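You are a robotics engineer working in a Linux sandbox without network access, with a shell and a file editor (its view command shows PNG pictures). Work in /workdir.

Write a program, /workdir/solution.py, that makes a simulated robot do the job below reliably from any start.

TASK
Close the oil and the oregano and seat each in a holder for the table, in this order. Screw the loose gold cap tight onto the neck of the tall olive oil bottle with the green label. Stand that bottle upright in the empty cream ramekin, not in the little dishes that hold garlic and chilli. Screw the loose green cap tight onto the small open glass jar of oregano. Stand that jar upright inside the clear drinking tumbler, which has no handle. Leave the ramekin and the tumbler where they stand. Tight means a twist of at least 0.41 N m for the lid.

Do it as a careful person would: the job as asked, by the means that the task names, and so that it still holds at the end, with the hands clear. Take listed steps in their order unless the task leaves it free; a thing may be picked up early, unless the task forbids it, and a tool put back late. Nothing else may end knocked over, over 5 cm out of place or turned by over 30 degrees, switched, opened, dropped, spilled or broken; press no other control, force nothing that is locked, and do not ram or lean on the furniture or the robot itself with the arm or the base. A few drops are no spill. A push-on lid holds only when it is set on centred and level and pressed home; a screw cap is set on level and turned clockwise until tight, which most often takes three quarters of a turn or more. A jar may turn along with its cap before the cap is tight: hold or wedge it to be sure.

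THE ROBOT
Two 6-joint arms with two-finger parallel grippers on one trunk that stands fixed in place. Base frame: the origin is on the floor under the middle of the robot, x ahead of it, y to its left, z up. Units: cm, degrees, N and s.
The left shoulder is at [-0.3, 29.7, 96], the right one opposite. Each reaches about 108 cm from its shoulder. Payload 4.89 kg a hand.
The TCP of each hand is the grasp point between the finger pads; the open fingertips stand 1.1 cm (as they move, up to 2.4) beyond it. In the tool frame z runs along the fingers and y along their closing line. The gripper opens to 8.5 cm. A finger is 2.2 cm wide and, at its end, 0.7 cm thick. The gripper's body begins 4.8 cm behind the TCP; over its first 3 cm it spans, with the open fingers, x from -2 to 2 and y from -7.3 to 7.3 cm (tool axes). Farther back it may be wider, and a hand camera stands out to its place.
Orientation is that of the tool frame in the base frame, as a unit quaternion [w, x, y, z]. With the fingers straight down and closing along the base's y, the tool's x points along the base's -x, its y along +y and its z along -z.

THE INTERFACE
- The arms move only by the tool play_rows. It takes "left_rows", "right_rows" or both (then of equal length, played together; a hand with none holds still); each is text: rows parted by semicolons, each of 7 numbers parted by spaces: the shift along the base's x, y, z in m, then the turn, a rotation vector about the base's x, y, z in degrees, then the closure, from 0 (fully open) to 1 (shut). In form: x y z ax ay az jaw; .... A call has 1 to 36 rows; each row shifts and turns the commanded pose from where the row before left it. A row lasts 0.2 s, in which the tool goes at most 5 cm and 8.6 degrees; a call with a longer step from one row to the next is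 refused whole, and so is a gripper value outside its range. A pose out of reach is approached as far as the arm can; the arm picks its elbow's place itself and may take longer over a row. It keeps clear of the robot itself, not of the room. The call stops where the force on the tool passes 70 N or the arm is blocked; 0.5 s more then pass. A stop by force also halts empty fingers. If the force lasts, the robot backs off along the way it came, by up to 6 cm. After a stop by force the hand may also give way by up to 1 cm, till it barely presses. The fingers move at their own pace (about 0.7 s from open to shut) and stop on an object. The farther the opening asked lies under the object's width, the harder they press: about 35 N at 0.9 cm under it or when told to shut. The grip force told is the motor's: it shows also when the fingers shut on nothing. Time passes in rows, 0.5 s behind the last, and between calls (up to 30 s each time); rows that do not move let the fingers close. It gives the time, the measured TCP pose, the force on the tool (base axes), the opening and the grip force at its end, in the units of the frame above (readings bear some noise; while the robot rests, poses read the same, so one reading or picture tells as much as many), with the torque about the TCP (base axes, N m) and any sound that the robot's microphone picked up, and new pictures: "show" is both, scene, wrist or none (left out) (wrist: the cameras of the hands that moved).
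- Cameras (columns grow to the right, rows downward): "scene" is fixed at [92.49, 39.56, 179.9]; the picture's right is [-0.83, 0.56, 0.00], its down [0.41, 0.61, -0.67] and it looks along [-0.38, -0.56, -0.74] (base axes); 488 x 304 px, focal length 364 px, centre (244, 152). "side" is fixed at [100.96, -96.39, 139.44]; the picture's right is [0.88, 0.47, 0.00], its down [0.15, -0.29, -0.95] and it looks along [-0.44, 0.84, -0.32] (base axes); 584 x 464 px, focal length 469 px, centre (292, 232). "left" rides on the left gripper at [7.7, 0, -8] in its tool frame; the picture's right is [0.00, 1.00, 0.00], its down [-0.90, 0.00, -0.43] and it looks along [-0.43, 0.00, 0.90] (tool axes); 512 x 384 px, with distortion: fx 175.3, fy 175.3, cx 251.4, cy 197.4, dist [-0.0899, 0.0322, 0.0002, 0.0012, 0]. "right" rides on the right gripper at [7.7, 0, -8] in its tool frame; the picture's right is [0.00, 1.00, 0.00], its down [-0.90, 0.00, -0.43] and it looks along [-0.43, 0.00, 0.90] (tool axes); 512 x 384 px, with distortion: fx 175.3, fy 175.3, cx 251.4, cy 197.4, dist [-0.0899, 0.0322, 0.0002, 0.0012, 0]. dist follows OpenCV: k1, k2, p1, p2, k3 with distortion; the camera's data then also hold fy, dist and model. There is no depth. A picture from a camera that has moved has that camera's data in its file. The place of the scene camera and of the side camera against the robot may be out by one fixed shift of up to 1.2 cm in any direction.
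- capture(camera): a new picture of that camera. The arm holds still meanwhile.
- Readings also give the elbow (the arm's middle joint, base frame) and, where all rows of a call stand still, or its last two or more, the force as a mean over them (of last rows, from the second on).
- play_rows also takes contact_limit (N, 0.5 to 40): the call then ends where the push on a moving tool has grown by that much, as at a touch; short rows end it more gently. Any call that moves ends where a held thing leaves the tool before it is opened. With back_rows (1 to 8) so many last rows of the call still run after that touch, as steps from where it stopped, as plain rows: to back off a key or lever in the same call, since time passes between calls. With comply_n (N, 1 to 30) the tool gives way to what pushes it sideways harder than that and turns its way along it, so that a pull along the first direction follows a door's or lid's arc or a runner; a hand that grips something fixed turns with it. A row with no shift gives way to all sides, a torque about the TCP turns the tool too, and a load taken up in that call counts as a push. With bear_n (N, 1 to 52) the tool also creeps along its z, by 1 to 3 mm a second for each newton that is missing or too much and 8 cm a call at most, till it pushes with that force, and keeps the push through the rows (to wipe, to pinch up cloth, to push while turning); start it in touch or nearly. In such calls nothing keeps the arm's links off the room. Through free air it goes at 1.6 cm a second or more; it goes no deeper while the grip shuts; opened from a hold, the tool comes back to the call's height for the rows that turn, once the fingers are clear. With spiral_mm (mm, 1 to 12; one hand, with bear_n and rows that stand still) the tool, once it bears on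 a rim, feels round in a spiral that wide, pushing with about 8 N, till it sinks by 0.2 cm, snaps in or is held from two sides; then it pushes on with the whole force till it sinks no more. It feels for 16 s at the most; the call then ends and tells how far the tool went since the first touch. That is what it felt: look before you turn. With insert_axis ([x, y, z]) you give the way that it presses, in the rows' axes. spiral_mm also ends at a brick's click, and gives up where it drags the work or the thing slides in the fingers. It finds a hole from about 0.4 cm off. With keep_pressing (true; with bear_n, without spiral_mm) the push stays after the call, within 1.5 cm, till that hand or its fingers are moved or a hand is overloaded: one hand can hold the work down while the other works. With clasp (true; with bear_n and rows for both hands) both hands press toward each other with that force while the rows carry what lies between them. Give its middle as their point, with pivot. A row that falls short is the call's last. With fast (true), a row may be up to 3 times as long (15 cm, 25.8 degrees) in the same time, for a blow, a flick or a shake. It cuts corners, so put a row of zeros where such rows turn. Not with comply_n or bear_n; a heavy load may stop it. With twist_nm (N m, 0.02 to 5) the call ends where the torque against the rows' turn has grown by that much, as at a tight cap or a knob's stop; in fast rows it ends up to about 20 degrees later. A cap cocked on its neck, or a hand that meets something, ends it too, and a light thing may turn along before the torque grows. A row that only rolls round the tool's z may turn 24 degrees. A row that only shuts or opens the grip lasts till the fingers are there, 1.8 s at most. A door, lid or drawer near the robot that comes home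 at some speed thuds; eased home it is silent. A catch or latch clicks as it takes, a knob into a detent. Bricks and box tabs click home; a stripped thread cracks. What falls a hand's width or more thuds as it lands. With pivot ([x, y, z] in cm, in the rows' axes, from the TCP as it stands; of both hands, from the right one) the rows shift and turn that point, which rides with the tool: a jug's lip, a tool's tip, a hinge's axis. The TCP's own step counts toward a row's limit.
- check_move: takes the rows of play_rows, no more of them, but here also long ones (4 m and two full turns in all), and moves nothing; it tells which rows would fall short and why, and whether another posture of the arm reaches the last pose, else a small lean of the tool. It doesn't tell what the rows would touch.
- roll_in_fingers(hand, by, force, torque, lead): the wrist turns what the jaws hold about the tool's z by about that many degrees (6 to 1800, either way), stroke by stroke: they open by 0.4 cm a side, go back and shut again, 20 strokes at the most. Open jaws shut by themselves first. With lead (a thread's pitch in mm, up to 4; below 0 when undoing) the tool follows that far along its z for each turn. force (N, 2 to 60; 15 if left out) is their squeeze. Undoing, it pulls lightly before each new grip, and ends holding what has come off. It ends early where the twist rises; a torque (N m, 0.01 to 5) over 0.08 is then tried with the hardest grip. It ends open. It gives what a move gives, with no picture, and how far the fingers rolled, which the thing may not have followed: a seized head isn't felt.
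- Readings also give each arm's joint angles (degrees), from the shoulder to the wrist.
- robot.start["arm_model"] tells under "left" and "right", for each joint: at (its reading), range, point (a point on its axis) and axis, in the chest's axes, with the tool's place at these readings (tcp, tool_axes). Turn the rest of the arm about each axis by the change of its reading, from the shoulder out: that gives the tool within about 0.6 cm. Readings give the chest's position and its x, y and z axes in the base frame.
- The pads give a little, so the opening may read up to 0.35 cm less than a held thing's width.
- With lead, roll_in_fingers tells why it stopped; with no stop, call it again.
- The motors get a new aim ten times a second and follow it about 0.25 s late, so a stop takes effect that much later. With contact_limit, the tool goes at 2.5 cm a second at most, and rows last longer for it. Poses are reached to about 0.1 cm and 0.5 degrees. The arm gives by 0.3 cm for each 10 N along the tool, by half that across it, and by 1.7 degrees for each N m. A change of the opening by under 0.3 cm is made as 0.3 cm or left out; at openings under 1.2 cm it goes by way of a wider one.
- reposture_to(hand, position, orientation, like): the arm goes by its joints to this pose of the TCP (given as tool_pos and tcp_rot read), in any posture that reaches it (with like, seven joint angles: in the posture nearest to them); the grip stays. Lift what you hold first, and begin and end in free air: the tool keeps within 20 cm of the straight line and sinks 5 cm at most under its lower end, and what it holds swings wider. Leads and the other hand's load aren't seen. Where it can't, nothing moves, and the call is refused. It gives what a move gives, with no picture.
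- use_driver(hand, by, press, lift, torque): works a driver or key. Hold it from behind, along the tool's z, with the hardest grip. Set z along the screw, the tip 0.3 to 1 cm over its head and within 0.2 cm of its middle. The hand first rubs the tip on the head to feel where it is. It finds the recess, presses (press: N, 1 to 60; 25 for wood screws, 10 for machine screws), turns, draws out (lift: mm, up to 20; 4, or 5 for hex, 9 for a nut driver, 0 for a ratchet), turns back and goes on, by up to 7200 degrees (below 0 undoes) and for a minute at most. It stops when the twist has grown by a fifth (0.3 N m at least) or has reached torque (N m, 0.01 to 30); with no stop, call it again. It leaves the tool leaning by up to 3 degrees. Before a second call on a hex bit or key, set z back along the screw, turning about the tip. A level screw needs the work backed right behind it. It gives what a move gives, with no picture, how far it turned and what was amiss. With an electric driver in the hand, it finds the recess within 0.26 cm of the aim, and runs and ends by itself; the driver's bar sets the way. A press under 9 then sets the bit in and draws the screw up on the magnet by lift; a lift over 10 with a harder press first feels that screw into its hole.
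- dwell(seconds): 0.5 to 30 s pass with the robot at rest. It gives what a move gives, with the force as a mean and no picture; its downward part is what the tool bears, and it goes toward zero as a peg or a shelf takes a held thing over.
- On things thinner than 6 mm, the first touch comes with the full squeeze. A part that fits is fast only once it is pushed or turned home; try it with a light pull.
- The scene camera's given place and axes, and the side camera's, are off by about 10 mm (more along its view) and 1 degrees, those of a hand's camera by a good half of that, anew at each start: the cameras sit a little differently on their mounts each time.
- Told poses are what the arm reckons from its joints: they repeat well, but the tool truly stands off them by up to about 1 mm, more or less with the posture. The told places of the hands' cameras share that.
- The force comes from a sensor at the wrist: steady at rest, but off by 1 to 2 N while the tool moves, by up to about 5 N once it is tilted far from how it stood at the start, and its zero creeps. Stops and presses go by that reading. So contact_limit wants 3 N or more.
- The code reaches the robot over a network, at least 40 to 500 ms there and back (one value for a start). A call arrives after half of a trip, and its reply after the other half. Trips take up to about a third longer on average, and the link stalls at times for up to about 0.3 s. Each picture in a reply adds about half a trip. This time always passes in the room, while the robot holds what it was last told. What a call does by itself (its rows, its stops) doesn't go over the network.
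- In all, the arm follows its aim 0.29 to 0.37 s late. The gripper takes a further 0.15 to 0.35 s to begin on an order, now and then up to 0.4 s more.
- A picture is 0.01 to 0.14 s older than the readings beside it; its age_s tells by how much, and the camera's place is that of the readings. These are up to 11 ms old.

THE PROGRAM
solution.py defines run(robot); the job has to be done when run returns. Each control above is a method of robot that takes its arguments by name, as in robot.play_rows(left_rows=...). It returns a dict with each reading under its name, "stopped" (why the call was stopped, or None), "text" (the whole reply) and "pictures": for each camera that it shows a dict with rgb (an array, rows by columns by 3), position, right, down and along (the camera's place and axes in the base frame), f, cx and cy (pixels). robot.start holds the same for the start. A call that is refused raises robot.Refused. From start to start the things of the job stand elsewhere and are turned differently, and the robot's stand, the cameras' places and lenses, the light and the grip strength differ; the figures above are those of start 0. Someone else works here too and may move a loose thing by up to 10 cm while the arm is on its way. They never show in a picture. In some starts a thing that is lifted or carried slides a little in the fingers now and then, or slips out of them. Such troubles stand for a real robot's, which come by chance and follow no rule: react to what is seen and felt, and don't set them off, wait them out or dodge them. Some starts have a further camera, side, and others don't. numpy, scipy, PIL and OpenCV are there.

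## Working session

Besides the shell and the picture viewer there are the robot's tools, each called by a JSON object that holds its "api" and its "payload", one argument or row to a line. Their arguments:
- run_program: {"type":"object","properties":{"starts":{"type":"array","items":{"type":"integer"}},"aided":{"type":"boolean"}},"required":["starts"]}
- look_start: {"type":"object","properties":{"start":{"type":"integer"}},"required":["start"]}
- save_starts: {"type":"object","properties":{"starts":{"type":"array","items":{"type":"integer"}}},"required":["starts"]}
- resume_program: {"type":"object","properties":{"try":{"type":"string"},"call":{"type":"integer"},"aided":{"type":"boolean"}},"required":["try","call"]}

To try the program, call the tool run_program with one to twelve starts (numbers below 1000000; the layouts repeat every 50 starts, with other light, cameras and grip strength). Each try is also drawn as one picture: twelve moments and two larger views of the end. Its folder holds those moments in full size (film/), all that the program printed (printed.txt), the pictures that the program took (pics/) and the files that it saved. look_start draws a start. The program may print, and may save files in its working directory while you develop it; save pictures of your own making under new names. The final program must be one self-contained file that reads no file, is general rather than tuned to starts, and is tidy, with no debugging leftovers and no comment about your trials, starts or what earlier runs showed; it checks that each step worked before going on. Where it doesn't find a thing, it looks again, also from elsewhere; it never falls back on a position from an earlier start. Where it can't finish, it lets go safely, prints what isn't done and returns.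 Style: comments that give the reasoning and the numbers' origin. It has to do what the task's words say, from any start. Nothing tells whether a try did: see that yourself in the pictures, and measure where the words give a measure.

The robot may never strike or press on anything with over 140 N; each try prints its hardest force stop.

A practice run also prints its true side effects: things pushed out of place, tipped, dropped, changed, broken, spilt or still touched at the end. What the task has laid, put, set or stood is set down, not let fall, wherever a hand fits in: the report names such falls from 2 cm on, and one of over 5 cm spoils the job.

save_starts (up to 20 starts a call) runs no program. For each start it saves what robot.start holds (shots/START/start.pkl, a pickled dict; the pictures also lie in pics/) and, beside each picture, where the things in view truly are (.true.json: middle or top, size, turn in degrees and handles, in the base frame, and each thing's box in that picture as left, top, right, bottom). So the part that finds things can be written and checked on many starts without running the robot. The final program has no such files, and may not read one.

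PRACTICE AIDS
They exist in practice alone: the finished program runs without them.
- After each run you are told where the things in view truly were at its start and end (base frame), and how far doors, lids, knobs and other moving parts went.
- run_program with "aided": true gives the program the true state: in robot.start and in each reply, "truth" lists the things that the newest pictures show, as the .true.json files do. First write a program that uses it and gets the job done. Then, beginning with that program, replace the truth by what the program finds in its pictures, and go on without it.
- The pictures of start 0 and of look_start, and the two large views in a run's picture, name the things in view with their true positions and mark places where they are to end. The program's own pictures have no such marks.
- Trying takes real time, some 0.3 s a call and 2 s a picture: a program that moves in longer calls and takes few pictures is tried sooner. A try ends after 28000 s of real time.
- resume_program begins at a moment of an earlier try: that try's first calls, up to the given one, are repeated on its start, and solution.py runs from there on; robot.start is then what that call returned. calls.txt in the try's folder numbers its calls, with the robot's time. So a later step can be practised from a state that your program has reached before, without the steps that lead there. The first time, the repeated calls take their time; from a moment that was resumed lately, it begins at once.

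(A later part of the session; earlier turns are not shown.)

```bash
cd /workdir && cat src/p1_head.py src/p2_view.py src/p3_shapes.py
```

```text
"""Cap the oil bottle and the oregano jar, and stand them in the ramekin and the tumbler.

The left hand is the vice: held level, it grips the bottle and then the jar from the side.
The right hand works from above: it fetches the caps, screws them on and carries the jar.
Everything is found with the two hand cameras, whose mounts are calibrated on the spot.
Lengths are in cm and angles in degrees, in the base frame, unless a comment says otherwise.
A pose is a pair: a point and a matrix whose columns are the axes.
"""
import collections
import contextlib
import itertools
import math
import typing

import cv2
import numpy as np
from scipy import ndimage
from scipy.optimize import least_squares
from scipy.sparse import csgraph
from scipy.spatial.transform import Rotation

LEFT, RIGHT = "left", "right"
OTHER = {LEFT: RIGHT, RIGHT: LEFT}
UP = np.array([0.0, 0.0, 1.0])
COUNTER = 91.4  # a standard 36-inch worktop
OPEN = 8.5  # the gripper's full opening


class Trouble(Exception):
    """A step did not go as planned."""


# ---------------------------------------------------------------- geometry

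def unit(v):
    v = np.asarray(v, float)
    return v / (np.linalg.norm(v, axis=-1, keepdims=True) + 1e-12)


def dist(a, b):
    return float(np.linalg.norm(np.subtract(a, b)))


def heading(yaw):
    return np.array([math.cos(math.radians(yaw)), math.sin(math.radians(yaw)), 0.0])


def bearing(v):
    return math.degrees(math.atan2(v[1], v[0]))


def wrap(angle, period=360.0):
    return (angle + period / 2) % period - period / 2


def above(points, height):
    """The points at this height over the counter that have the x and y of the given ones."""
    flat = np.asarray(points, float)[..., :2]
    return np.concatenate([flat, np.full(flat.shape[:-1] + (1,), COUNTER + height)], -1)


def ground_grid(x_range, y_range, step):
    """Points on the counter, as a map whose rows run along x and whose columns run along y."""
    return above(np.dstack(np.meshgrid(np.arange(*x_range, step), np.arange(*y_range, step), indexing="ij")), 0)


def turn(rotvec):
    return cv2.Rodrigues(np.radians(np.asarray(rotvec, float)))[0]


def turn_between(frame, goal):
    return np.degrees(cv2.Rodrigues(goal @ frame.T)[0].ravel())


def slant(axes):
    """The angle between a thing's own z and the vertical."""
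    return math.degrees(math.acos(min(axes[2, 2], 1.0)))


def righting(axes):
    """The least turn that stands a thing with these axes upright."""
    return turn(unit(np.cross(axes[:, 2], UP)) * slant(axes))


def top_frame(yaw, lean=0.0):
    """Fingers down and leaning toward the heading yaw, the camera behind them."""
    return turn([0, 0, yaw]) @ turn([0, -lean, 0]) @ np.diag([-1.0, 1.0, -1.0])


def side_frame(yaw, dip=0.0):
    """Fingers along the heading yaw and dipping under the level, the camera on top."""
    return top_frame(yaw, 90.0 - dip) @ np.diag([-1.0, -1.0, 1.0])


def shifted(pose, shift):
    return pose[0] + shift, pose[1]


def backed(pose, distance):
    """The tool's pose drawn back along its fingers."""
    return shifted(pose, -distance * pose[1][:, 2])


def between(start, goal, share):
    return start[0] + (goal[0] - start[0]) * share, turn(turn_between(start[1], goal[1]) * share) @ start[1]


def stepped(poses, step, swing):
    """Poses along the straight ways through the given ones, at most `step` and `swing` apart."""
    path = [poses[0]]
    for start, goal in zip(poses, poses[1:]):
        count = max(dist(start[0], goal[0]) / step, np.linalg.norm(turn_between(start[1], goal[1])) / swing, 1)
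        path += [between(start, goal, share) for share in np.linspace(0, 1, math.ceil(count) + 1)[1:]]
    return path


def tip_reach(gap):
    """How far the fingertips stand beyond the TCP: they swing on an arc, from 1.1 to 2.45."""
    return math.sqrt(5.7 ** 2 - (gap / 2 - 0.5) ** 2) - 3.2


# ---------------------------------------------------------------- pictures

def mounted(told, error):
    """A camera's place and axes (rows), given a shift and a turn of its mount in its own axes."""
    place, axes = told
    return place + error[:3] @ axes, turn(error[3:]).T @ axes


class View:
    """A hand camera's picture, with the corrected place of the camera."""

    def __init__(self, picture, hand, pose, gap, other_arm):
        self.hand, self.pose, self.gap, self.other_arm = hand, pose, gap, other_arm
        self.rgb = np.ascontiguousarray(picture["rgb"], np.uint8)
        self.told = (np.array(picture["position"], float),
                     np.array([picture[k] for k in ("right", "down", "along")], float))
        self.place, self.axes = self.told
        # The told centre counts from the picture's corner, OpenCV from the first pixel's middle.
        self.lens = np.array([[picture["f"], 0, picture["cx"] - 0.5],
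                              [0, picture.get("fy", picture["f"]), picture["cy"] - 0.5], [0, 0, 1]])
        self.warp = [float(k) for k in picture.get("dist", np.zeros(5))]

        # On a square-root scale an edge counts nearly alike in the shade and in the glare.
        tone = cv2.GaussianBlur(np.sqrt(self.rgb.astype(np.float32) / 255), (0, 0), 0.6)
        self.grey = tone.mean(2)
        gx = cv2.Scharr(tone, cv2.CV_32F, 1, 0) / 32
        gy = cv2.Scharr(tone, cv2.CV_32F, 0, 1) / 32
        # The gradient with its angle doubled, so that both flanks of a thin line add up.
        self.edges = np.dstack([(gx * gx - gy * gy).mean(2), (2 * gx * gy).mean(2), (gx * gx + gy * gy).mean(2)])
        self.grain = float(np.percentile(self.edges[:220, :, 2], 40))  # the fingers begin at row 220
        self.set_mount(np.zeros(6))

    def set_mount(self, error):
        self.place, self.axes = mounted(self.told, error)
        self.clear = self._clear_of_robot()
        self._fields = {}

    def project(self, points):
        """Pixels of points; those behind or far beside the camera land off the picture."""
        local = (np.asarray(points, np.float32) - self.place.astype(np.float32)) @ self.axes.T.astype(np.float32)
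        depth = np.maximum(local[..., 2], 0.05)
        x, y = local[..., 0] / depth, local[..., 1] / depth
        r2 = np.minimum(x * x + y * y, 6)
        k1, k2, p1, p2, k3 = self.warp
        (fx, _, cx), (_, fy, cy) = self.lens[:2].tolist()
        gain = 1 + r2 * (k1 + r2 * (k2 + r2 * k3))
        u = fx * (x * gain + 2 * p1 * x * y + p2 * (r2 + 2 * x * x)) + cx
        v = fy * (y * gain + 2 * p2 * x * y + p1 * (r2 + 2 * y * y)) + cy
        return np.clip(np.stack([u, v], -1), -2000, 2500)

    @staticmethod
    def sample(image, pixels):
        """Image values at pixels of any shape; zero off the picture."""
        flat = np.asarray(pixels, np.float32).reshape(-1, 2)
        padded = np.zeros((-(-len(flat) // 512) * 512, 2), np.float32)  # remap takes no long sides
        padded[:len(flat)] = flat
        values = cv2.remap(image, padded.reshape(-1, 512, 2), None, cv2.INTER_LINEAR)
        return values.reshape(len(padded), -1)[:len(flat)].reshape(pixels.shape[:-1] + image.shape[2:])

    def _clear_of_robot(self):
        """1 where the picture shows the room, 0 where it shows the robot."""
        mask = np.ones(self.grey.shape, np.uint8)
        (tcp, frame), half, tip = self.pose, self.gap / 2, tip_reach(self.gap)
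        # One side of the gripper, traced in its own pictures, as outlines (y, z) with a
        # half width: pad, linkage, palm.
        parts = [([(half, tip), (half + 0.8, tip), (half + 1.4, tip - 4), (half, tip - 4)], 1.15),
                 ([(half + 0.2, tip - 3.8), (half + 3, tip - 4.2), (half + 3.2, tip - 5), (5.5, -8), (0.8, -6.5)], 2.0),
                 ([(0, -4.6), (3.2, -4.6), (3.2, -8), (0, -8)], 1.6)]
        outlines = [tcp + np.array([(x, side * y, z) for y, z in outline for x in (-width, width)]) @ frame.T
                    for (outline, width), side in itertools.product(parts, (-1, 1))]
        circle = np.array([heading(a)[:2] for a in range(0, 360, 45)])
        for centre, radius in zip(self.other_arm[:, :3], self.other_arm[:, 3]):
            if (centre - self.place) @ self.axes[2] > radius:
                outlines.append(centre + radius * circle @ unit(np.cross(centre - self.place, self.axes[:2])))
        for outline in outlines:
            cv2.fillConvexPoly(mask, cv2.convexHull(self.project(outline).astype(np.int32)), 0)
        return cv2.erode(mask, np.ones((7, 7), np.uint8), borderValue=0).astype(np.float32)

    def hide(self, shape, pose):
        """Leave out the part of the picture that a thing covers."""
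        foot, axes = pose
        points, _ = shape.outline(((self.place - foot) @ axes)[None])
        cv2.fillConvexPoly(self.clear, cv2.convexHull(self.project(points[0] @ axes.T + foot).astype(np.int32)), 0)
        self._fields = {}

    def field(self, blur):
        """Per pixel: the edge's doubled direction (length up to 1 for a clean edge) and `clear`."""
        if blur not in self._fields:
            edges = cv2.GaussianBlur(self.edges, (0, 0), blur)
            # Three times the grain's energy halves an edge's vote: specks count for little.
            share = self.clear / (edges[..., 2] + 3 * self.grain + 1e-9)
            self._fields[blur] = np.dstack([edges[..., 0] * share, edges[..., 1] * share, self.clear])
        return self._fields[blur]


class Speckle:
    """What the counter's speckle tells: the cameras' mount errors, and where the counter begins.

    Laid flat on the counter, all pictures must show a patch of it at the same place. The
    arms' poses are good to 0.1, so the offsets that remain are due to the mounts.
    """

    STEP, PATCH = 0.2, 15  # cm a pixel (about what the cameras resolve); half a patch in pixels

    def __init__(self):
        self.grid = ground_grid((46, 112), (-66, 66), self.STEP)  # all that the hands can reach
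        self.error = {LEFT: np.zeros(6), RIGHT: np.zeros(6)}
        self.cameras, self.maps, self.matches = [], [], np.zeros((0, 8))

    def _flatten(self, view):
        """The picture's fine pattern as a map of the counter, and where that map is valid."""
        pixels = view.project(self.grid)
        flat = view.sample(view.grey, pixels)
        band = cv2.GaussianBlur(flat, (0, 0), 0.7) - cv2.GaussianBlur(flat, (0, 0), 2.5)
        band /= np.sqrt(cv2.GaussianBlur(band * band, (0, 0), 4) + 1e-6)
        # Farther than 55 the speckle is too fine for the camera.
        valid = (view.sample(view.clear, pixels) > 0.99) & (np.linalg.norm(self.grid - view.place, axis=2) < 55)
        return band * valid, valid.astype(np.uint8)

    def _add(self, view, search):
        """Match a view with the earlier ones: rows of two views' numbers and their rays."""
        band, valid = self._flatten(view)
        half, wide, rows = self.PATCH, self.PATCH + search, []
        whole = cv2.erode(valid, np.ones((2 * half + 1,) * 2, np.uint8), borderValue=0)
        for number, earlier, its_whole, place, axes in self.maps:
            for r, c in np.argwhere((whole & its_whole)[wide:-wide:20, wide:-wide:20]) * 20 + wide:
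                fit = cv2.matchTemplate(band[r - wide:r + wide + 1, c - wide:c + wide + 1],
                                        earlier[r - half:r + half + 1, c - half:c + half + 1], cv2.TM_CCOEFF_NORMED)
                _, peak, _, (v, u) = cv2.minMaxLoc(fit)
                if peak < 0.3 or not (0 < u < 2 * search and 0 < v < 2 * search):
                    continue
                rivals = fit.copy()
                rivals[max(u - 2, 0):u + 3, max(v - 2, 0):v + 3] = 0
                # A straight edge matches all along itself: only a lone peak counts.
                if rivals.max() < 0.65 * peak:
                    sides = fit[[u - 1, u + 1], v], fit[u, [v - 1, v + 1]]
                    fine = [(b - a) / (2 * (2 * peak - a - b) + 1e-9) for a, b in sides]
                    there = self.grid[r, c] + np.r_[np.add([u, v], fine) - search, 0] * self.STEP
                    rows.append([number, len(self.cameras), *axes @ (self.grid[r, c] - place),
                                 *view.axes @ (there - view.place)])
        self.matches = np.vstack([self.matches, np.reshape(rows, (-1, 8))])
        # The first dozen views cover the whole counter; the last few overlap most with the next.
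        self.maps = self.maps[:12] + self.maps[12:][-3:] + [(len(self.cameras), band, whole, view.place, view.axes)]
        self.cameras.append((view.hand, view.told))

    def _offsets(self, errors):
        """How far apart each matched patch lies in its two pictures, with these mount errors."""
        poses = [mounted(told, errors[:6] if hand == LEFT else errors[6:12]) for hand, told in self.cameras]
        places, axes = (np.array(part) for part in zip(*poses))
        spots = []
        for side in (0, 1):
            index = self.matches[:, side].astype(int)
            rays = np.einsum("nk,nkl->nl", self.matches[:, 2 + 3 * side:5 + 3 * side], axes[index])
            drop = COUNTER + errors[12] - places[index, 2:]
            spots.append(places[index, :2] + rays[:, :2] * drop / rays[:, 2:])
        return (spots[0] - spots[1]).ravel()

    def correct(self, views, search=5, scatter=0.07):
        """Take new views into the calibration, and put their cameras right."""
        for view in views:
            view.set_mount(self.error[view.hand])
            self._add(view, search)
        if len(self.matches) >= 40:
            # A weak prior holds the mounts near the told ones, and the counter near its height.
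            errors = least_squares(lambda e: np.r_[self._offsets(e), 0.1 * e],
                                   np.r_[self.error[LEFT], self.error[RIGHT], 0], loss="cauchy", f_scale=scatter,
                                   ftol=1e-5).x
            self.error = {LEFT: errors[:6], RIGHT: errors[6:12]}
            for view in views:
                view.set_mount(self.error[view.hand])

    def start(self, views):
        """Calibrate from scratch. Raw mounts put a patch up to 3 cm apart, corrected ones under 0.6."""
        for search, scatter in ((16, 0.2), (5, 0.07)):
            self.cameras, self.maps, self.matches = [], [], np.zeros((0, 8))
            self.correct(views, search, scatter)

    def front_edge(self, views):
        """The x from which on the views agree: before it they show the floor, each differently."""
        bands, valid = (np.array(part, np.float32) for part in zip(*map(self._flatten, views)))
        count = valid.sum(0)
        agreeing = (bands.sum(0) ** 2 - (bands ** 2).sum(0)).sum(1)
        share = ndimage.uniform_filter1d(agreeing / np.maximum((count * (count - 1)).sum(1), 100), 5)
        return float(self.grid[np.argmax(share > 0.5 * share.max()), 0, 0]) + 0.5


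# ---------------------------------------------------------------- outlines

SQUARE, BODY, BODY_CORNER = "square", 5.9, 1.2  # the bottle's body: its width, its corners' radius


class Shape:
    """A thing's outline as a camera would see it, to be scored against the edges in pictures.

    tiers: (radius, top) of the upright cylinders that enclose it.
    rings: (radius, height, part, points), where part is "all" or the half "near" or "far".
    walls: (radius, height, radius, height, points a side).
    A radius of SQUARE stands for the bottle's body.
    """

    def __init__(self, tiers, rings, walls):
        self.tiers, self.rings, self.walls = tiers, rings, walls
        self.radius, self.height = tiers[0][0], tiers[-1][1]
        self.square = any(wall[0] is SQUARE for wall in walls)

    def capped(self, cap, top):
        """This outline with a cap on it, whose top is at the given height."""
        foot = top - cap.height
        return Shape(self.tiers + [(cap.radius, top)],
                     [ring for ring in self.rings if ring[1] < foot] + [(r, z + foot, *more) for r, z, *more in cap.rings],
                     [wall for wall in self.walls if wall[3] < foot]
                     + [(r0, z0 + foot, r1, z1 + foot, count) for r0, z0, r1, z1, count in cap.walls])

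    def front(self):
        """The part of a holder's outline that a thing standing in it does not hide."""
        rings = [(radius, height, "near", min(count, 12)) for radius, height, part, count in self.rings if part != "far"]
        return Shape(self.tiers, rings, self.walls)

    def outline(self, eye):
        """Points and tangents for cameras at `eye` (n x 3), all in the thing's own axes."""
        toward = np.arctan2(eye[:, 1:2], eye[:, :1])
        away = np.hypot(eye[:, :1], eye[:, 1:2]) + 1e-6
        points, tangents = [], []

        def add(to, *parts):
            to.append(np.stack(np.broadcast_arrays(*parts, toward)[:3], -1))

        for radius, height, part, count in self.rings:
            share = (np.arange(count) + 0.5) / count - 0.5
            if radius is SQUARE:
                # The edges of the two faces that are turned to the camera.
                first = np.floor(toward / (np.pi / 2)) * np.pi / 2
                for face in (first + 0 * share, first + np.pi / 2 + 0 * share):
                    cos, sin, side = np.cos(face), np.sin(face), share * (BODY - 2 * BODY_CORNER)
                    add(points, BODY / 2 * cos - side * sin, BODY / 2 * sin + side * cos, height)
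                    add(tangents, -sin, cos, 0)
            else:
                middle, span = {"all": (0, 2 * np.pi), "near": (0, 2.6), "far": (np.pi, 2.6)}[part]
                angle = toward + middle + span * share
                add(points, radius * np.cos(angle), radius * np.sin(angle), height)
                add(tangents, -np.sin(angle), np.cos(angle), 0)
        for (r0, z0, r1, z1, count), side in itertools.product(self.walls, (-1, 1)):
            share = (np.arange(count) + 0.5) / count
            # The wall shows its edge where the line of sight grazes it.
            angle = toward + side * np.arccos(np.minimum((3.5 if r0 is SQUARE else r0) / away, 1)) + 0 * share
            cos, sin, height = np.cos(angle), np.sin(angle), z0 + (z1 - z0) * share
            if r0 is SQUARE:
                inner = BODY / 2 - BODY_CORNER
                add(points, inner * np.sign(cos) + BODY_CORNER * cos, inner * np.sign(sin) + BODY_CORNER * sin, height)
                add(tangents, 0 * cos, 0, 1)
            else:
                radius, (out, up) = r0 + (r1 - r0) * share, unit([r1 - r0, z1 - z0])
                add(points, radius * cos, radius * sin, height)
                add(tangents, out * cos, out * sin, up)
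        return np.concatenate(points, 1), np.concatenate(tangents, 1)

    def votes(self, view, feet, axes, blur):
        """For each foot and outline point: how well the edge there agrees, and if it is in view."""
        points, tangents = self.outline((view.place - feet) @ axes)
        points = points @ axes.T + feet[:, None]
        pixels = view.project(points)
        du, dv = np.moveaxis(view.project(points + 0.1 * tangents @ axes.T) - pixels, -1, 0)
        field = view.sample(view.field(blur), pixels)
        agree = (field[..., 0] * (dv * dv - du * du) - 2 * field[..., 1] * du * dv) / (du * du + dv * dv + 1e-9)
        return agree, field[..., 2]

    def score(self, views, feet, axes, blur=0.7):
        """The mean agreement: 0 by chance, 1 for a clean outline. Near views count for more."""
        feet = np.reshape(feet, (-1, 3))
        middles = feet + self.height / 2 * axes[:, 2]
        total, weight = np.zeros(len(feet)), np.zeros(len(feet))
        for view in views:
            trust = np.minimum(30 / np.linalg.norm(middles - view.place, axis=1), 1) ** 2
            inside = np.abs(view.project(middles) - view.lens[:2, 2]).max(1) < 330
            use = np.flatnonzero(inside & (trust > 0.15))
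            if len(use):
                agree, seen = self.votes(view, feet[use], axes, blur)
                total[use] += trust[use] * agree.mean(1)
                weight[use] += trust[use] * seen.mean(1)
        # What is barely in view must not win on a few lucky points.
        return total / np.maximum(weight, 0.3 * len(views) ** 0.6)

    def fit(self, views, pose, ways, reach, swing=0.0):
        """Close in on the best pose; returns its score and the pose.

        The thing may shift by `reach` along each of `ways` and turn by `swing` about the vertical.
        Each round searches a finer lattice in sharper edges.
        """
        foot, axes = pose
        lattice = np.array(list(itertools.product(range(-5, 6), repeat=len(ways)))) @ np.array(ways)
        shift, angle, best = np.zeros(3), 0.0, 0.0
        for step, share, blur in ((reach / 5, 1 / 4, 1.4), (max(reach / 20, 0.04), 1 / 10, 0.9), (0.02, 1 / 30, 0.7)):
            shifts = shift + step * lattice
            angles = angle + share * swing * np.arange(-4, 5) if swing else [angle]
            scores = np.array([self.score(views, foot + shifts, turn(UP * a) @ axes, blur) for a in angles])
            # Where the views cannot tell poses apart, the one nearest the expected pose wins.
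            odds = scores - 0.02 * (shifts ** 2).sum(1) - 0.005 * np.square(np.divide(angles, 10))[:, None]
            a, s = np.unravel_index(odds.argmax(), odds.shape)
            shift, angle, best = shifts[s], angles[a], float(scores[a, s])
        return best, (foot + shift, turn(UP * angle) @ axes)


# Sizes as measured between the fingers; rings and walls as they best match close pictures.
SHAPES = {
    "bottle": Shape([(3.9, 22.0), (1.5, 28.8)],
                    [(SQUARE, 0.45, "near", 5), (1.3, 26.7, "near", 3), (1.25, 28.8, "all", 8)],
                    [(SQUARE, 0.8, SQUARE, 18.5, 12), (2.8, 20.45, 1.55, 22.3, 2), (1.25, 23.5, 1.25, 26.3, 4)]),
    "tumbler": Shape([(4.0, 9.2)], [(3.85, 9.15, "all", 36), (3.35, 0.0, "near", 5)], [(3.35, 0.3, 3.9, 7.5, 6)]),
    "ramekin": Shape([(4.5, 4.6)],
                     [(4.35, 4.5, "all", 20), (4.0, 4.6, "all", 16), (3.6, 1.0, "far", 8), (4.2, 0.1, "near", 8)],
                     [(4.15, 0.5, 4.4, 4.2, 3)]),
    "green cap": Shape([(1.95, 1.8)], [(1.8, 1.75, "all", 16), (1.95, 0.1, "near", 8)], [(1.95, 0.3, 1.95, 1.5, 2)]),
    "gold cap": Shape([(1.65, 2.0)], [(1.52, 1.95, "all", 16), (1.52, 0.0, "near", 8)], [(1.6, 0.3, 1.6, 1.7, 2)]),
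    "jar": Shape([(2.15, 10.0)],
                 [(1.65, 10.0, "far", 8), (1.48, 10.0, "near", 5), (2.1, 0.4, "near", 6), (2.05, 5.55, "near", 3)],
                 [(2.1, 0.3, 2.1, 7.5, 10), (1.85, 8.4, 1.72, 9.8, 2)]),
}


def tint(views, middle, radius, around):
    """How a round patch differs from the counter around it: logs of green/red, blue/red and red.

    Glare hides colours in the views from straight above, so the middle one of the views decides.
    """
    ring = np.array([heading(a) for a in range(0, 360, 30)])
    found = []
    for view in views:
        colours = []
        for points in (middle + np.vstack([ring * radius, ring * radius / 2]), above(middle, 0) + ring * around):
            pixels = view.project(points)
            seen = view.sample(view.clear, pixels) > 0.9
            if seen.mean() > 0.5:
                red, green, blue = np.log(view.sample(view.rgb, pixels)[seen] + 12.0).T
                colours.append(np.median([green - red, blue - red, red], axis=1))
        if len(colours) == 2 and dist(view.place, middle) < 60:
            found.append(colours[0] - colours[1])
    return np.median(found, axis=0) if found else np.zeros(3)


def wrong_colour(name, views, foot):
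    """From 0 to 1: how much the colour at this place speaks against the thing.

    Against the beige counter the green cap has a green/red of 0.6 and the gold one a blue/red
    of -0.7. The cream ramekin is bluer than the counter; the dish of garlic is yellower, and
    the dish of chilli much darker.
    """
    if name == "ramekin":
        _, blue, red = tint(views, above(foot, 2.5), 2, 7)
        return float(np.clip(max((0.04 - blue) / 0.12, (-0.15 - red) / 0.2), 0, 1))
    if name.endswith("cap"):
        green, blue, _ = tint(views, above(foot, 1.2), 1.1, 3.4)
        off = (0.3 - green) / 0.3 if name == "green cap" else max((blue + 0.3) / 0.4, (green - 0.1) / 0.2)
        return float(np.clip(off, 0, 1))
    return 0.0
```

```bash
cd /workdir && cat src/p4_arm.py src/p5_plan.py
```

```text
# ---------------------------------------------------------------- the arms

class Arm:
    """One arm's kinematics, from the model that the robot tells, and its bulk as spheres."""

    JOINTS = [0, 1, 3, 4, 5, 6]  # of the seven readings, the third belongs to no joint
    # Elbow up, with the wrist bent the one way for work from above and the other way for
    # work from the side.
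    ABOVE, SIDE = [17, -15, 77, 62, 90, 18], [20, 10, 100, 20, -90, 0]

    def __init__(self, start, hand):
        model = start["arm_model"][hand]
        origin, chest = np.array(start["chest position"]), np.array(start["chest axes"])
        self.zero = np.array(model["at"])[self.JOINTS]
        self.limits = np.array(model["range"], float)[self.JOINTS]
        self.points = origin + np.array(model["point"])[self.JOINTS] @ chest
        self.axes = unit(np.array(model["axis"])[self.JOINTS] @ chest)
        self.tcp = origin + np.array(model["tcp"]) @ chest
        self.frame = Rotation.from_matrix((np.array(model["tool_axes"]) @ chest).T).as_matrix()
        self.posture = self.SIDE if hand == LEFT else self.ABOVE

    def chain(self, joints):
        """The tool's pose, and a point and the direction of each joint's axis."""
        rotation, shift, points, axes = np.eye(3), np.zeros(3), [], []
        for point, axis, angle in zip(self.points, self.axes, joints - self.zero):
            points.append(rotation @ point + shift)
            axes.append(rotation @ axis)
            joint = turn(axis * angle)
            shift = shift + rotation @ (point - joint @ point)
            rotation = rotation @ joint
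        return (rotation @ self.tcp + shift, rotation @ self.frame), np.array(points), np.array(axes)

    def solve(self, pose, near=None):
        """Joint angles for a pose, by damped Newton steps; None where it is out of reach."""
        joints = np.array(self.posture if near is None else near, float)
        for _ in range(25):
            (tcp, frame), points, axes = self.chain(joints)
            # 30 cm weigh as much as a radian.
            miss = np.r_[(pose[0] - tcp) / 30, cv2.Rodrigues(pose[1] @ frame.T)[0].ravel()]
            if np.abs(miss).max() < 2e-3:
                return joints
            jacobian = np.c_[np.cross(axes, tcp - points) / 30, axes].T
            step = jacobian.T @ np.linalg.solve(jacobian @ jacobian.T + 1e-4 * np.eye(6), miss)
            joints = np.clip(joints + np.degrees(step) * min(1, 0.5 / np.abs(step).max()), *self.limits.T)
        return None

    def easy_yaw(self, point):
        """The heading of the hand at this point that leaves the wrist freest: along the arm."""
        return bearing(point - self.points[0]) + (10 if self.posture is self.SIDE else 0)

    def slack(self, joints):
        """Degrees left to the nearest joint limit, and to the wrist's dead points at 0 and 180."""
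        bend = joints[4] * np.sign(self.posture[4])
        return min((joints - self.limits[:, 0]).min(), (self.limits[:, 1] - joints).min(), bend - 8, 172 - bend)

    def spheres(self, joints, gap):
        """Rows of x, y, z and radius. The hand's are traced from the other hand's pictures."""
        (tcp, frame), points, axes = self.chain(joints)
        half, tip = gap / 2, tip_reach(gap)
        finger = [(-0.55, half + 0.4, tip - 0.55, 0.65), (0.55, half + 0.4, tip - 0.55, 0.65),
                  (0, half + 0.6, tip - 2.3, 1.2), (0, half + 1.3, tip - 5.3, 2.2), (0, 3.4, -7, 2.4)]
        hand = np.array(finger + [(x, -y, z, r) for x, y, z, r in finger]
                        + [(0, 0, -7, 2.4), (0, 0, -10.5, 3.8), (-3.5, 0, -10.9, 2.2)]  # palm, cable box
                        + [(8, 0, -9.6, 3.2), (4.5, 0, -11, 2.5)]  # camera, bracket
                        + [(0, 0, z, 4.3) for z in range(-14, -29, -4)])
        # The upper arm runs beside the forearm, in the plane of the shoulder.
        elbow = points[2] + axes[1] * (axes[1] @ (points[1] - points[2]))
        links = [(points[1], elbow, 6.5, 5), (points[2], points[3], 5.5, 8), (points[3], points[4], 5, 3),
                 (points[4], tcp - 24.2 * frame[:, 2], 4.5, 3)]
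        return np.vstack([np.c_[tcp + hand[:, :3] @ frame.T, hand[:, 3]]]
                         + [np.c_[np.linspace(a, b, count), [radius] * count] for a, b, radius, count in links])


class Rig:
    """The robot's controls in terms of poses, and its latest readings."""

    def __init__(self, robot):
        self.robot, self.state = robot, dict(robot.start)
        self.arms = {hand: Arm(robot.start, hand) for hand in (LEFT, RIGHT)}
        self.closure = {LEFT: 0.0, RIGHT: 0.0}

    def call(self, control, **arguments):
        try:
            reply = getattr(self.robot, control)(**arguments)
        except self.robot.Refused as refusal:
            raise Trouble(f"{control} was refused: {refusal}") from refusal
        self.state.update(reply)
        return reply

    def pose(self, hand):
        w, x, y, z = self.state[hand + "_tcp_rot"]
        return np.array(self.state[hand + "_tool_pos"], float), Rotation.from_quat([x, y, z, w]).as_matrix()

    def joints(self, hand):
        return np.array(self.state[hand + "_joint angles"], float)[Arm.JOINTS]

    def gap(self, hand):
        return float(np.clip(self.state[hand + "_finger_gap"], 0, OPEN))

    def spheres(self, hand):
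        return self.arms[hand].spheres(self.joints(hand), self.gap(hand))

    def play(self, paths, **options):
        """Play equally long lists of poses, by hand; returns why it was stopped, or None."""
        rows = {hand: [" ".join(f"{v:.6f}" for v in (*(b[0] - a[0]) / 100, *turn_between(a[1], b[1]), self.closure[hand]))
                       for a, b in zip(path, path[1:])] for hand, path in paths.items()}
        for first in range(0, max(map(len, rows.values())), 36):
            texts = {hand + "_rows": ";".join(rows[hand][first:first + 36]) for hand in rows}
            stopped = self.call("play_rows", **texts, **options)["stopped"]
            if stopped:
                return stopped
        return None

    def move(self, hand, *poses, step=4.0, limit=None):
        """Go straight from pose to pose in free air; still rows keep the arm from cutting corners.

        With a `limit` (N) it goes slowly, and stops where the force changes by that much.
        """
        path = [self.pose(hand)]
        for pose in poses:
            if dist(path[-1][0], pose[0]) > 0.01 or not np.allclose(path[-1][1], pose[1]):
                path += stepped([path[-1], pose], step, 2 * step)[1:] + [pose]
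        stopped = self.play({hand: path + path[-1:]}, **({"contact_limit": limit} if limit else {}))
        if stopped:
            raise Trouble(f"the {hand} hand was stopped: {stopped}")
        if dist(self.pose(hand)[0], poses[-1][0]) > 1.0:
            raise Trouble(f"the {hand} hand fell short")

    def move_both(self, goals):
        """Both hands straight to their goals, in the same rows."""
        rows = max(len(stepped([self.pose(hand), goal], 4.5, 8)) for hand, goal in goals.items())
        paths = {hand: [between(self.pose(hand), goal, min(i / (rows - 1), 1)) for i in range(rows + 2)]
                 for hand, goal in goals.items()}
        stopped = self.play(paths)
        if stopped:
            raise Trouble(f"the hands were stopped: {stopped}")

    def place(self, hand, pose):
        """Go to a pose nearby, and take out what the first move leaves over."""
        for _ in range(2):
            if dist(self.pose(hand)[0], pose[0]) > 0.06 or np.linalg.norm(turn_between(self.pose(hand)[1], pose[1])) > 0.5:
                self.move(hand, pose, step=1.5)

    def feel(self, hand, pose, limit, step=0.3):
        """Creep toward a pose until the push grows by `limit` N; returns whether it was stopped."""
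        return bool(self.play({hand: stepped([self.pose(hand), pose], step, 2)}, contact_limit=limit))

    def set_gap(self, hand, gap):
        """Open or shut the fingers; returns the opening that they come to."""
        self.closure[hand] = float(np.clip(1 - gap / OPEN, 0, 1))
        self.play({hand: [self.pose(hand)] * 4})
        return self.gap(hand)

    def reposture(self, hand, pose, posture):
        joints = self.arms[hand].solve(pose, posture)
        x, y, z, w = Rotation.from_matrix(pose[1]).as_quat().tolist()
        self.call("reposture_to", hand=hand, position=pose[0].tolist(), orientation=[w, x, y, z],
                  like=np.insert(joints, 2, 0).tolist())

    def capture(self, hand):
        picture = self.call("capture", camera=hand)["pictures"][hand]
        return View(picture, hand, self.pose(hand), self.gap(hand), self.spheres(OTHER[hand]))


# ---------------------------------------------------------------- room to move

WIDE = 1.5  # the clearance kept where there is a choice: five times the error of a place
TIGHT = 0.4  # the least clearance that will do for a slow, straight approach
LANE = 9.0  # the length of that approach: it starts clear of the widest thing
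BLOCKED = -99.0  # the margin of what is out of reach
# Where an idle hand waits: high, and aside of all the work.
REST = {LEFT: (np.array([52.0, 42.0, 132.0]), side_frame(15, 25)), RIGHT: (np.array([46.0, -36.0, 126.0]), top_frame(0))}


class Grip(typing.NamedTuple):
    """How a hand takes a thing."""

    hand: str
    height: float  # of the point at which it grips
    depth: float  # how far beyond the TCP that point lies
    width: float  # of the thing there

    @property
    def opening(self):
        """The gap with which the hand comes and goes: 1.2 to spare on either side."""
        return min(self.width + 2.4, OPEN)


# To hold a vessel against the twist: the bottle over its middle, with the hand above the low
# things, and the jar as low as the hand's cable box allows.
HOLD = {"bottle": Grip(LEFT, 15.5, 0.0, 6.2), "jar": Grip(LEFT, 6.3, 0.4, 4.3)}
# To move a thing about: the open jar by its neck, a cap with the fingertips 0.2 above the counter.
MOVE = {"bottle": HOLD["bottle"], "jar": Grip(RIGHT, 9.3, 1.3, 3.3),
        "gold cap": Grip(RIGHT, 1.1, 1.5, 3.25), "green cap": Grip(RIGHT, 1.1, 1.5, 3.9)}
# To lift a closed vessel into its holder: the heavy bottle by its neck, where the cap lies over
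# the fingers, and the jar by its cap, which stays above the tumbler's rim.
HOIST = {"bottle": Grip(LEFT, 25.4, 0.8, 2.7), "jar": Grip(RIGHT, 9.5, 1.0, 3.9)}


def roomy(options, margin):
    """The options with a wide margin, in their order; then the tight ones, the best first."""
    tight = []
    for option in options:
        room = margin(option)
        if room >= WIDE:
            yield option
        elif room >= TIGHT:
            tight.append((room, option))
    yield from (option for _, option in sorted(tight, key=lambda entry: -entry[0]))


def best_margin(options, margin):
    """The margin of the roomiest option; more than wide is not looked for."""
    best = BLOCKED
    for option in options:
        best = max(best, margin(option))
        if best >= WIDE:
            break
    return best


class Thing:
    """A thing and its pose (the middle of its foot, its axes), on the counter or in a hand."""

    def __init__(self, name, rig):
        self.name, self.rig = name, rig
        self.shape, self.mouth = SHAPES[name], SHAPES[name].height
        self.hand, self.grip, self.local = None, None, None
        self.tight = False  # of a vessel: its cap is screwed on
        self.loose = True  # not yet in its holder, and as a holder still empty

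    def put(self, pose, hand=None):
        """Note its pose; in a hand it rides with the tool from now on."""
        tcp, frame = self.rig.pose(hand) if hand else (np.zeros(3), np.eye(3))
        self.hand, self.local = hand, (frame.T @ (pose[0] - tcp), frame.T @ pose[1])

    def pose_with(self, tool):
        return tool[0] + tool[1] @ self.local[0], tool[1] @ self.local[1]

    @property
    def pose(self):
        return self.pose_with(self.rig.pose(self.hand)) if self.hand else self.local

    @property
    def foot(self):
        return self.pose[0]

    def at(self, height):
        """The point of its axis at this height over its foot."""
        foot, axes = self.pose
        return foot + height * axes[:, 2]

    def tool_for(self, foot, yaw=0.0):
        """The tool's pose that holds it upright at `foot`, turned by `yaw` from how it is now."""
        frame = turn(UP * yaw) @ righting(self.pose[1]) @ self.rig.pose(self.hand)[1]
        return foot - frame @ self.local[0], frame

    def spheres(self, pose):
        """Its bulk in a hand: the rim of its foot, and balls up its axis."""
        radius = self.shape.radius
        balls = [(*((radius - 0.3) * heading(a))[:2], 0.3, 0.3) for a in range(0, 360, 30)]
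        bottom = radius
        for radius, top in self.shape.tiers:
            balls += [(0, 0, z, radius) for z in np.arange(bottom, top, radius)]
            bottom = top
        balls = np.array(balls)
        return np.c_[pose[0] + balls[:, :3] @ pose[1].T, balls[:, 3]]


class Planner:
    """Keeps arms and loads off the things, the room and each other."""

    HEADROOM = 11.0  # an idle hand travels above all that is lower than the jar, known or not

    def __init__(self, rig, things):
        self.rig, self.things = rig, things
        self.dishes = []  # what looks like the ramekin but for its colour
        self.edge = 60.0  # the counter's front edge; the survey measures it
        self.chance = np.random.default_rng(0)

    def cylinders(self, hand, ignore):
        """Rows of x, y, radius and top for all that is in this hand's way."""
        standing = [t for t in self.things.values() if t.local and t not in ignore and not (hand and t.hand == hand)]
        rows = [(*t.foot[:2], radius, t.foot[2] + top) for t in standing for radius, top in t.shape.tiers]
        return np.reshape(rows + [(*foot[:2], 4.5, COUNTER + 5) for foot in self.dishes], (-1, 4))

    @staticmethod
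    def gaps(spheres, cylinders, others):
        """How far spheres keep from each cylinder, and last from other spheres."""
        beside = np.linalg.norm(spheres[:, None, :2] - cylinders[:, :2], axis=2) - cylinders[:, 2]
        over = spheres[:, 2:3] - cylinders[:, 3]
        apart = np.hypot(np.maximum(beside, 0), np.maximum(over, 0)) + np.minimum(np.maximum(beside, over), 0)
        between = np.linalg.norm(spheres[:, None, :3] - others[:, :3], axis=2) - others[:, 3]
        return np.r_[(apart - spheres[:, 3:]).min(0), (between - spheres[:, 3:]).min()]

    def at_rest(self, hand):
        arm = self.rig.arms[hand]
        return arm.spheres(arm.solve(REST[hand]), OPEN)

    def gauge(self, hand, ignore=(), gap=None, other_arm=None):
        """A function from joint angles to clearances, as things stand; the counter's comes first."""
        arm, cylinders = self.rig.arms[hand], self.cylinders(hand, ignore)
        gap = self.rig.gap(hand) if gap is None else gap
        other_arm = self.rig.spheres(OTHER[hand]) if other_arm is None else other_arm
        loads = [t for t in self.things.values() if t.hand == hand and t not in ignore]

        def clearances(joints):
            spheres = arm.spheres(joints, gap)
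            x, y, z, radius = spheres.T
            room = [(z - radius)[x > self.edge - 15].min(initial=200) - COUNTER,
                    (self.edge + 42 - x - radius).min(),  # tall things and a shelf stand behind that
                    (np.maximum(y + 42, 160 - z) - radius).min(),  # the hood over the stove
                    arm.slack(joints) / 8]  # 12 degrees count as wide
            spheres = np.vstack([spheres] + [t.spheres(t.pose_with(arm.chain(joints)[0])) for t in loads])
            return np.r_[room, self.gaps(spheres, cylinders, other_arm)]
        return clearances

    def margin(self, hand, poses, gauge, floor=0.0):
        """The least clearance at these poses; far below zero if one is out of reach.

        The counter's height is known exactly, so it only has to be cleared by `floor`.
        """
        least, joints = np.inf, None
        for pose in poses:
            joints = self.rig.arms[hand].solve(pose, joints)
            if joints is None:
                return BLOCKED
            height, *clear = gauge(joints)
            least = min(least, *clear) if height >= floor else BLOCKED
            if least < TIGHT:
                break
        return least

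    def grasps(self, thing, grip):
        """Tool poses that grip a standing thing, the plainest first."""
        hand, height, depth, _ = grip
        easy = self.rig.arms[hand].easy_yaw(thing.foot)
        if hand == LEFT:
            # The bottle's body is taken by its flat faces. A dip lifts the hand's rear off the counter;
            # but at the neck the fingers are level, or the bottle would hang aslant once its cap lay on them.
            dips = (0,) if grip is HOIST["bottle"] else (4, 20) if grip is HOLD["bottle"] else (4,)
            first, every = (bearing(thing.pose[1][:, 0]), 90) if grip is HOLD["bottle"] else (easy, 10)
            yaws = sorted(wrap(first + np.arange(0, 360, every)), key=lambda yaw: abs(yaw - easy))
            frames = [(side_frame(yaw, dip), 0) for dip in dips for yaw in yaws if -90 < yaw < 70]
        else:
            # A lean reaches farther, or gets round a neighbour; it lowers a corner of the fingertips.
            frames = [(top_frame(easy + yaw, lean), 0.017 * abs(lean)) for lean in (0, 12, 24, -12, -24, 36)
                      for yaw in sorted(range(-140, 141, 20), key=abs)]
        return [(thing.at(height + rise) - depth * frame[:, 2], frame) for frame, rise in frames]

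    def lane(self, thing, grip, ignore=(), other_arm=None):
        """A function that gives the margin of the open hand's straight way to a grip on the thing."""
        gauge = self.gauge(grip.hand, [thing, *ignore], grip.opening, other_arm)
        return lambda pose: self.margin(grip.hand, [backed(pose, LANE * share) for share in (0, 0.5, 1)], gauge)

    def both_lanes(self, thing, grip, goal):
        """A margin for grasps that also counts the room at the goal, where any yaw will do."""
        here = self.lane(thing, grip)
        there = self.lane(thing, grip, [t for t in self.things.values() if dist(t.foot[:2], goal[:2]) < 1])
        by_lean = {}

        def margin(grasp):
            lean = round(grasp[1][2, 0], 2)
            if lean not in by_lean:
                turns = (turn(UP * yaw) for yaw in sorted(range(-180, 180, 20), key=abs))
                by_lean[lean] = best_margin(((goal + t @ (grasp[0] - thing.foot), t @ grasp[1]) for t in turns), there)
            return by_lean[lean] if by_lean[lean] < TIGHT else min(by_lean[lean], here(grasp))
        return margin

    def spots(self, thing, near):
        """Free places for the thing on the counter's front strip, those close to `near` and roomy first."""
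        grid = ground_grid((self.edge + thing.shape.radius + 1.5, self.edge + 24), (-40, 30), 1.5).reshape(-1, 3)
        others = self.cylinders(None, [thing])
        free = (np.linalg.norm(grid[:, None, :2] - others[:, :2], axis=2) - others[:, 2]).min(1) - thing.shape.radius
        if thing.name in HOLD:  # glass keeps as far from the edge as from the other things
            free = np.minimum(free, grid[:, 0] - self.edge - thing.shape.radius)
        cost = np.linalg.norm(grid - above(near, 0), axis=1) - 6 * np.minimum(free, 4)
        return [grid[i] for i in np.argsort(cost) if free[i] > WIDE]

    def vias(self, arm, start, goal, loads):
        """Poses that a way may lead through: behind and above its ends, and scattered between them."""
        (first, joints), (last, end_joints) = start, goal
        top = max(first[0][2], last[0][2])
        for end, back in itertools.product((first, last), (0, 6, 14)):
            x, y, z = backed(end, back)[0]
            for height in (z, *(top + rise for rise in (0, 3, 7, 11, 16, 24, 31))):
                yield np.array([x, y, height]), end[1]
        chance = self.chance
        for spread in np.linspace(2, 16, 160):
            share = chance.uniform()
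            x, y = between(first, last, share)[0][:2] + chance.normal(0, spread, 2)
            # The hand turns the way round that its joints allow, and keeps a load upright.
            frame = arm.chain(joints + (end_joints - joints) * share)[0][1]
            for load in loads:
                frame = righting(frame @ load.local[1]) @ frame
            yield np.array([x, y, top + spread * chance.choice([0, 0, 0, 0.7, 1.5])]), frame

    def route(self, hand, goal, wide):
        """Poses that lead the hand to its goal with the clearance `wide`, or None.

        The cheapest way through the via poses is tried, and the legs that are blocked are struck out.
        """
        arm, gauge, start = self.rig.arms[hand], self.gauge(hand), self.rig.pose(hand)
        nodes = [(start, self.rig.joints(hand)), (goal, arm.solve(goal))]
        if nodes[1][1] is None:
            return None
        ends = [(pose[0], gauge(joints)) for pose, joints in nodes]
        loads = [t for t in self.things.values() if t.hand == hand]
        wanted = np.full(len(ends[0][1]), wide)
        if not loads:
            wanted[0] = self.HEADROOM
        # A load stays over the counter's front strip: behind it lie a board and other flat things.
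        reach = [t.pose_with(pose)[0][0] for t in loads for pose in (start, goal)]
        nearest, farthest = min(reach + [self.edge + 2.5]) - 0.5, max(reach + [self.edge + 24]) + 0.5

        def fits(pose, joints):
            # Tight ends are as they are, but farther from them the way has to widen.
            need = np.min([wanted] + [clear + 0.2 * max(dist(pose[0], point) - 4, 0) for point, clear in ends], 0)
            over_strip = all(nearest < t.pose_with(pose)[0][0] < farthest for t in loads)
            return joints is not None and over_strip and (gauge(joints) > need - 0.2).all()

        def free(a, b):
            count = len(stepped([a[0], b[0]], 2, 8)) - 1
            # A coarse look along the whole leg finds most blocks sooner.
            for step in sorted(range(1, count), key=lambda n: -(n & -n)):
                pose, guess = between(a[0], b[0], step / count), a[1] + (b[1] - a[1]) * step / count
                joints = arm.solve(pose, guess)
                if not fits(pose, joints) or np.abs(joints - guess).max() > 45:
                    return False
            return True

        if free(*nodes):
            return [goal]
        nodes += [node for node in ((pose, arm.solve(pose)) for pose in self.vias(arm, *nodes, loads)) if fits(*node)]
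        points = np.array([pose[0] for pose, _ in nodes])
        # A stop costs 3, and rising costs extra: what is carried low cannot fall far.
        rise = np.maximum(points[:, 2] - points[:2, 2].max(), 0) * (2.0 if loads else 0.1)
        cost = np.linalg.norm(points[:, None] - points, axis=2) + rise + rise[:, None] + 3
        tried = {}
        while len(tried) < 1500:
            before = csgraph.dijkstra(cost, indices=0, return_predecessors=True)[1]
            if before[1] < 0:
                break
            way = [1]
            while way[0]:
                way.insert(0, before[way[0]])
            for leg in zip(way, way[1:]):
                if leg not in tried:
                    tried[leg] = free(nodes[leg[0]], nodes[leg[1]])
                if not tried[leg]:
                    cost[leg] = cost[leg[::-1]] = np.inf
                    break
            else:
                return [nodes[n][0] for n in way[1:]]
        return None

    def travel(self, hand, goals, step=4.0, limit=None):
        """Go to the first of the goals to which there is a way; returns that goal."""
        failed = []
        for goal in goals:
            # A goal much like one that could not be reached is no better.
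            if any(dist(goal[0], point) < 4 and np.linalg.norm(turn_between(frame, goal[1])) < 40 for point, frame in failed):
                continue
            poses = self.route(hand, goal, WIDE) or self.route(hand, goal, WIDE / 2)
            if poses:
                self.rig.move(hand, *poses, step=step, limit=limit)
                return goal
            failed.append(goal)
            if len(failed) == 6:
                break
        raise Trouble(f"there is no free way for the {hand} hand")
```

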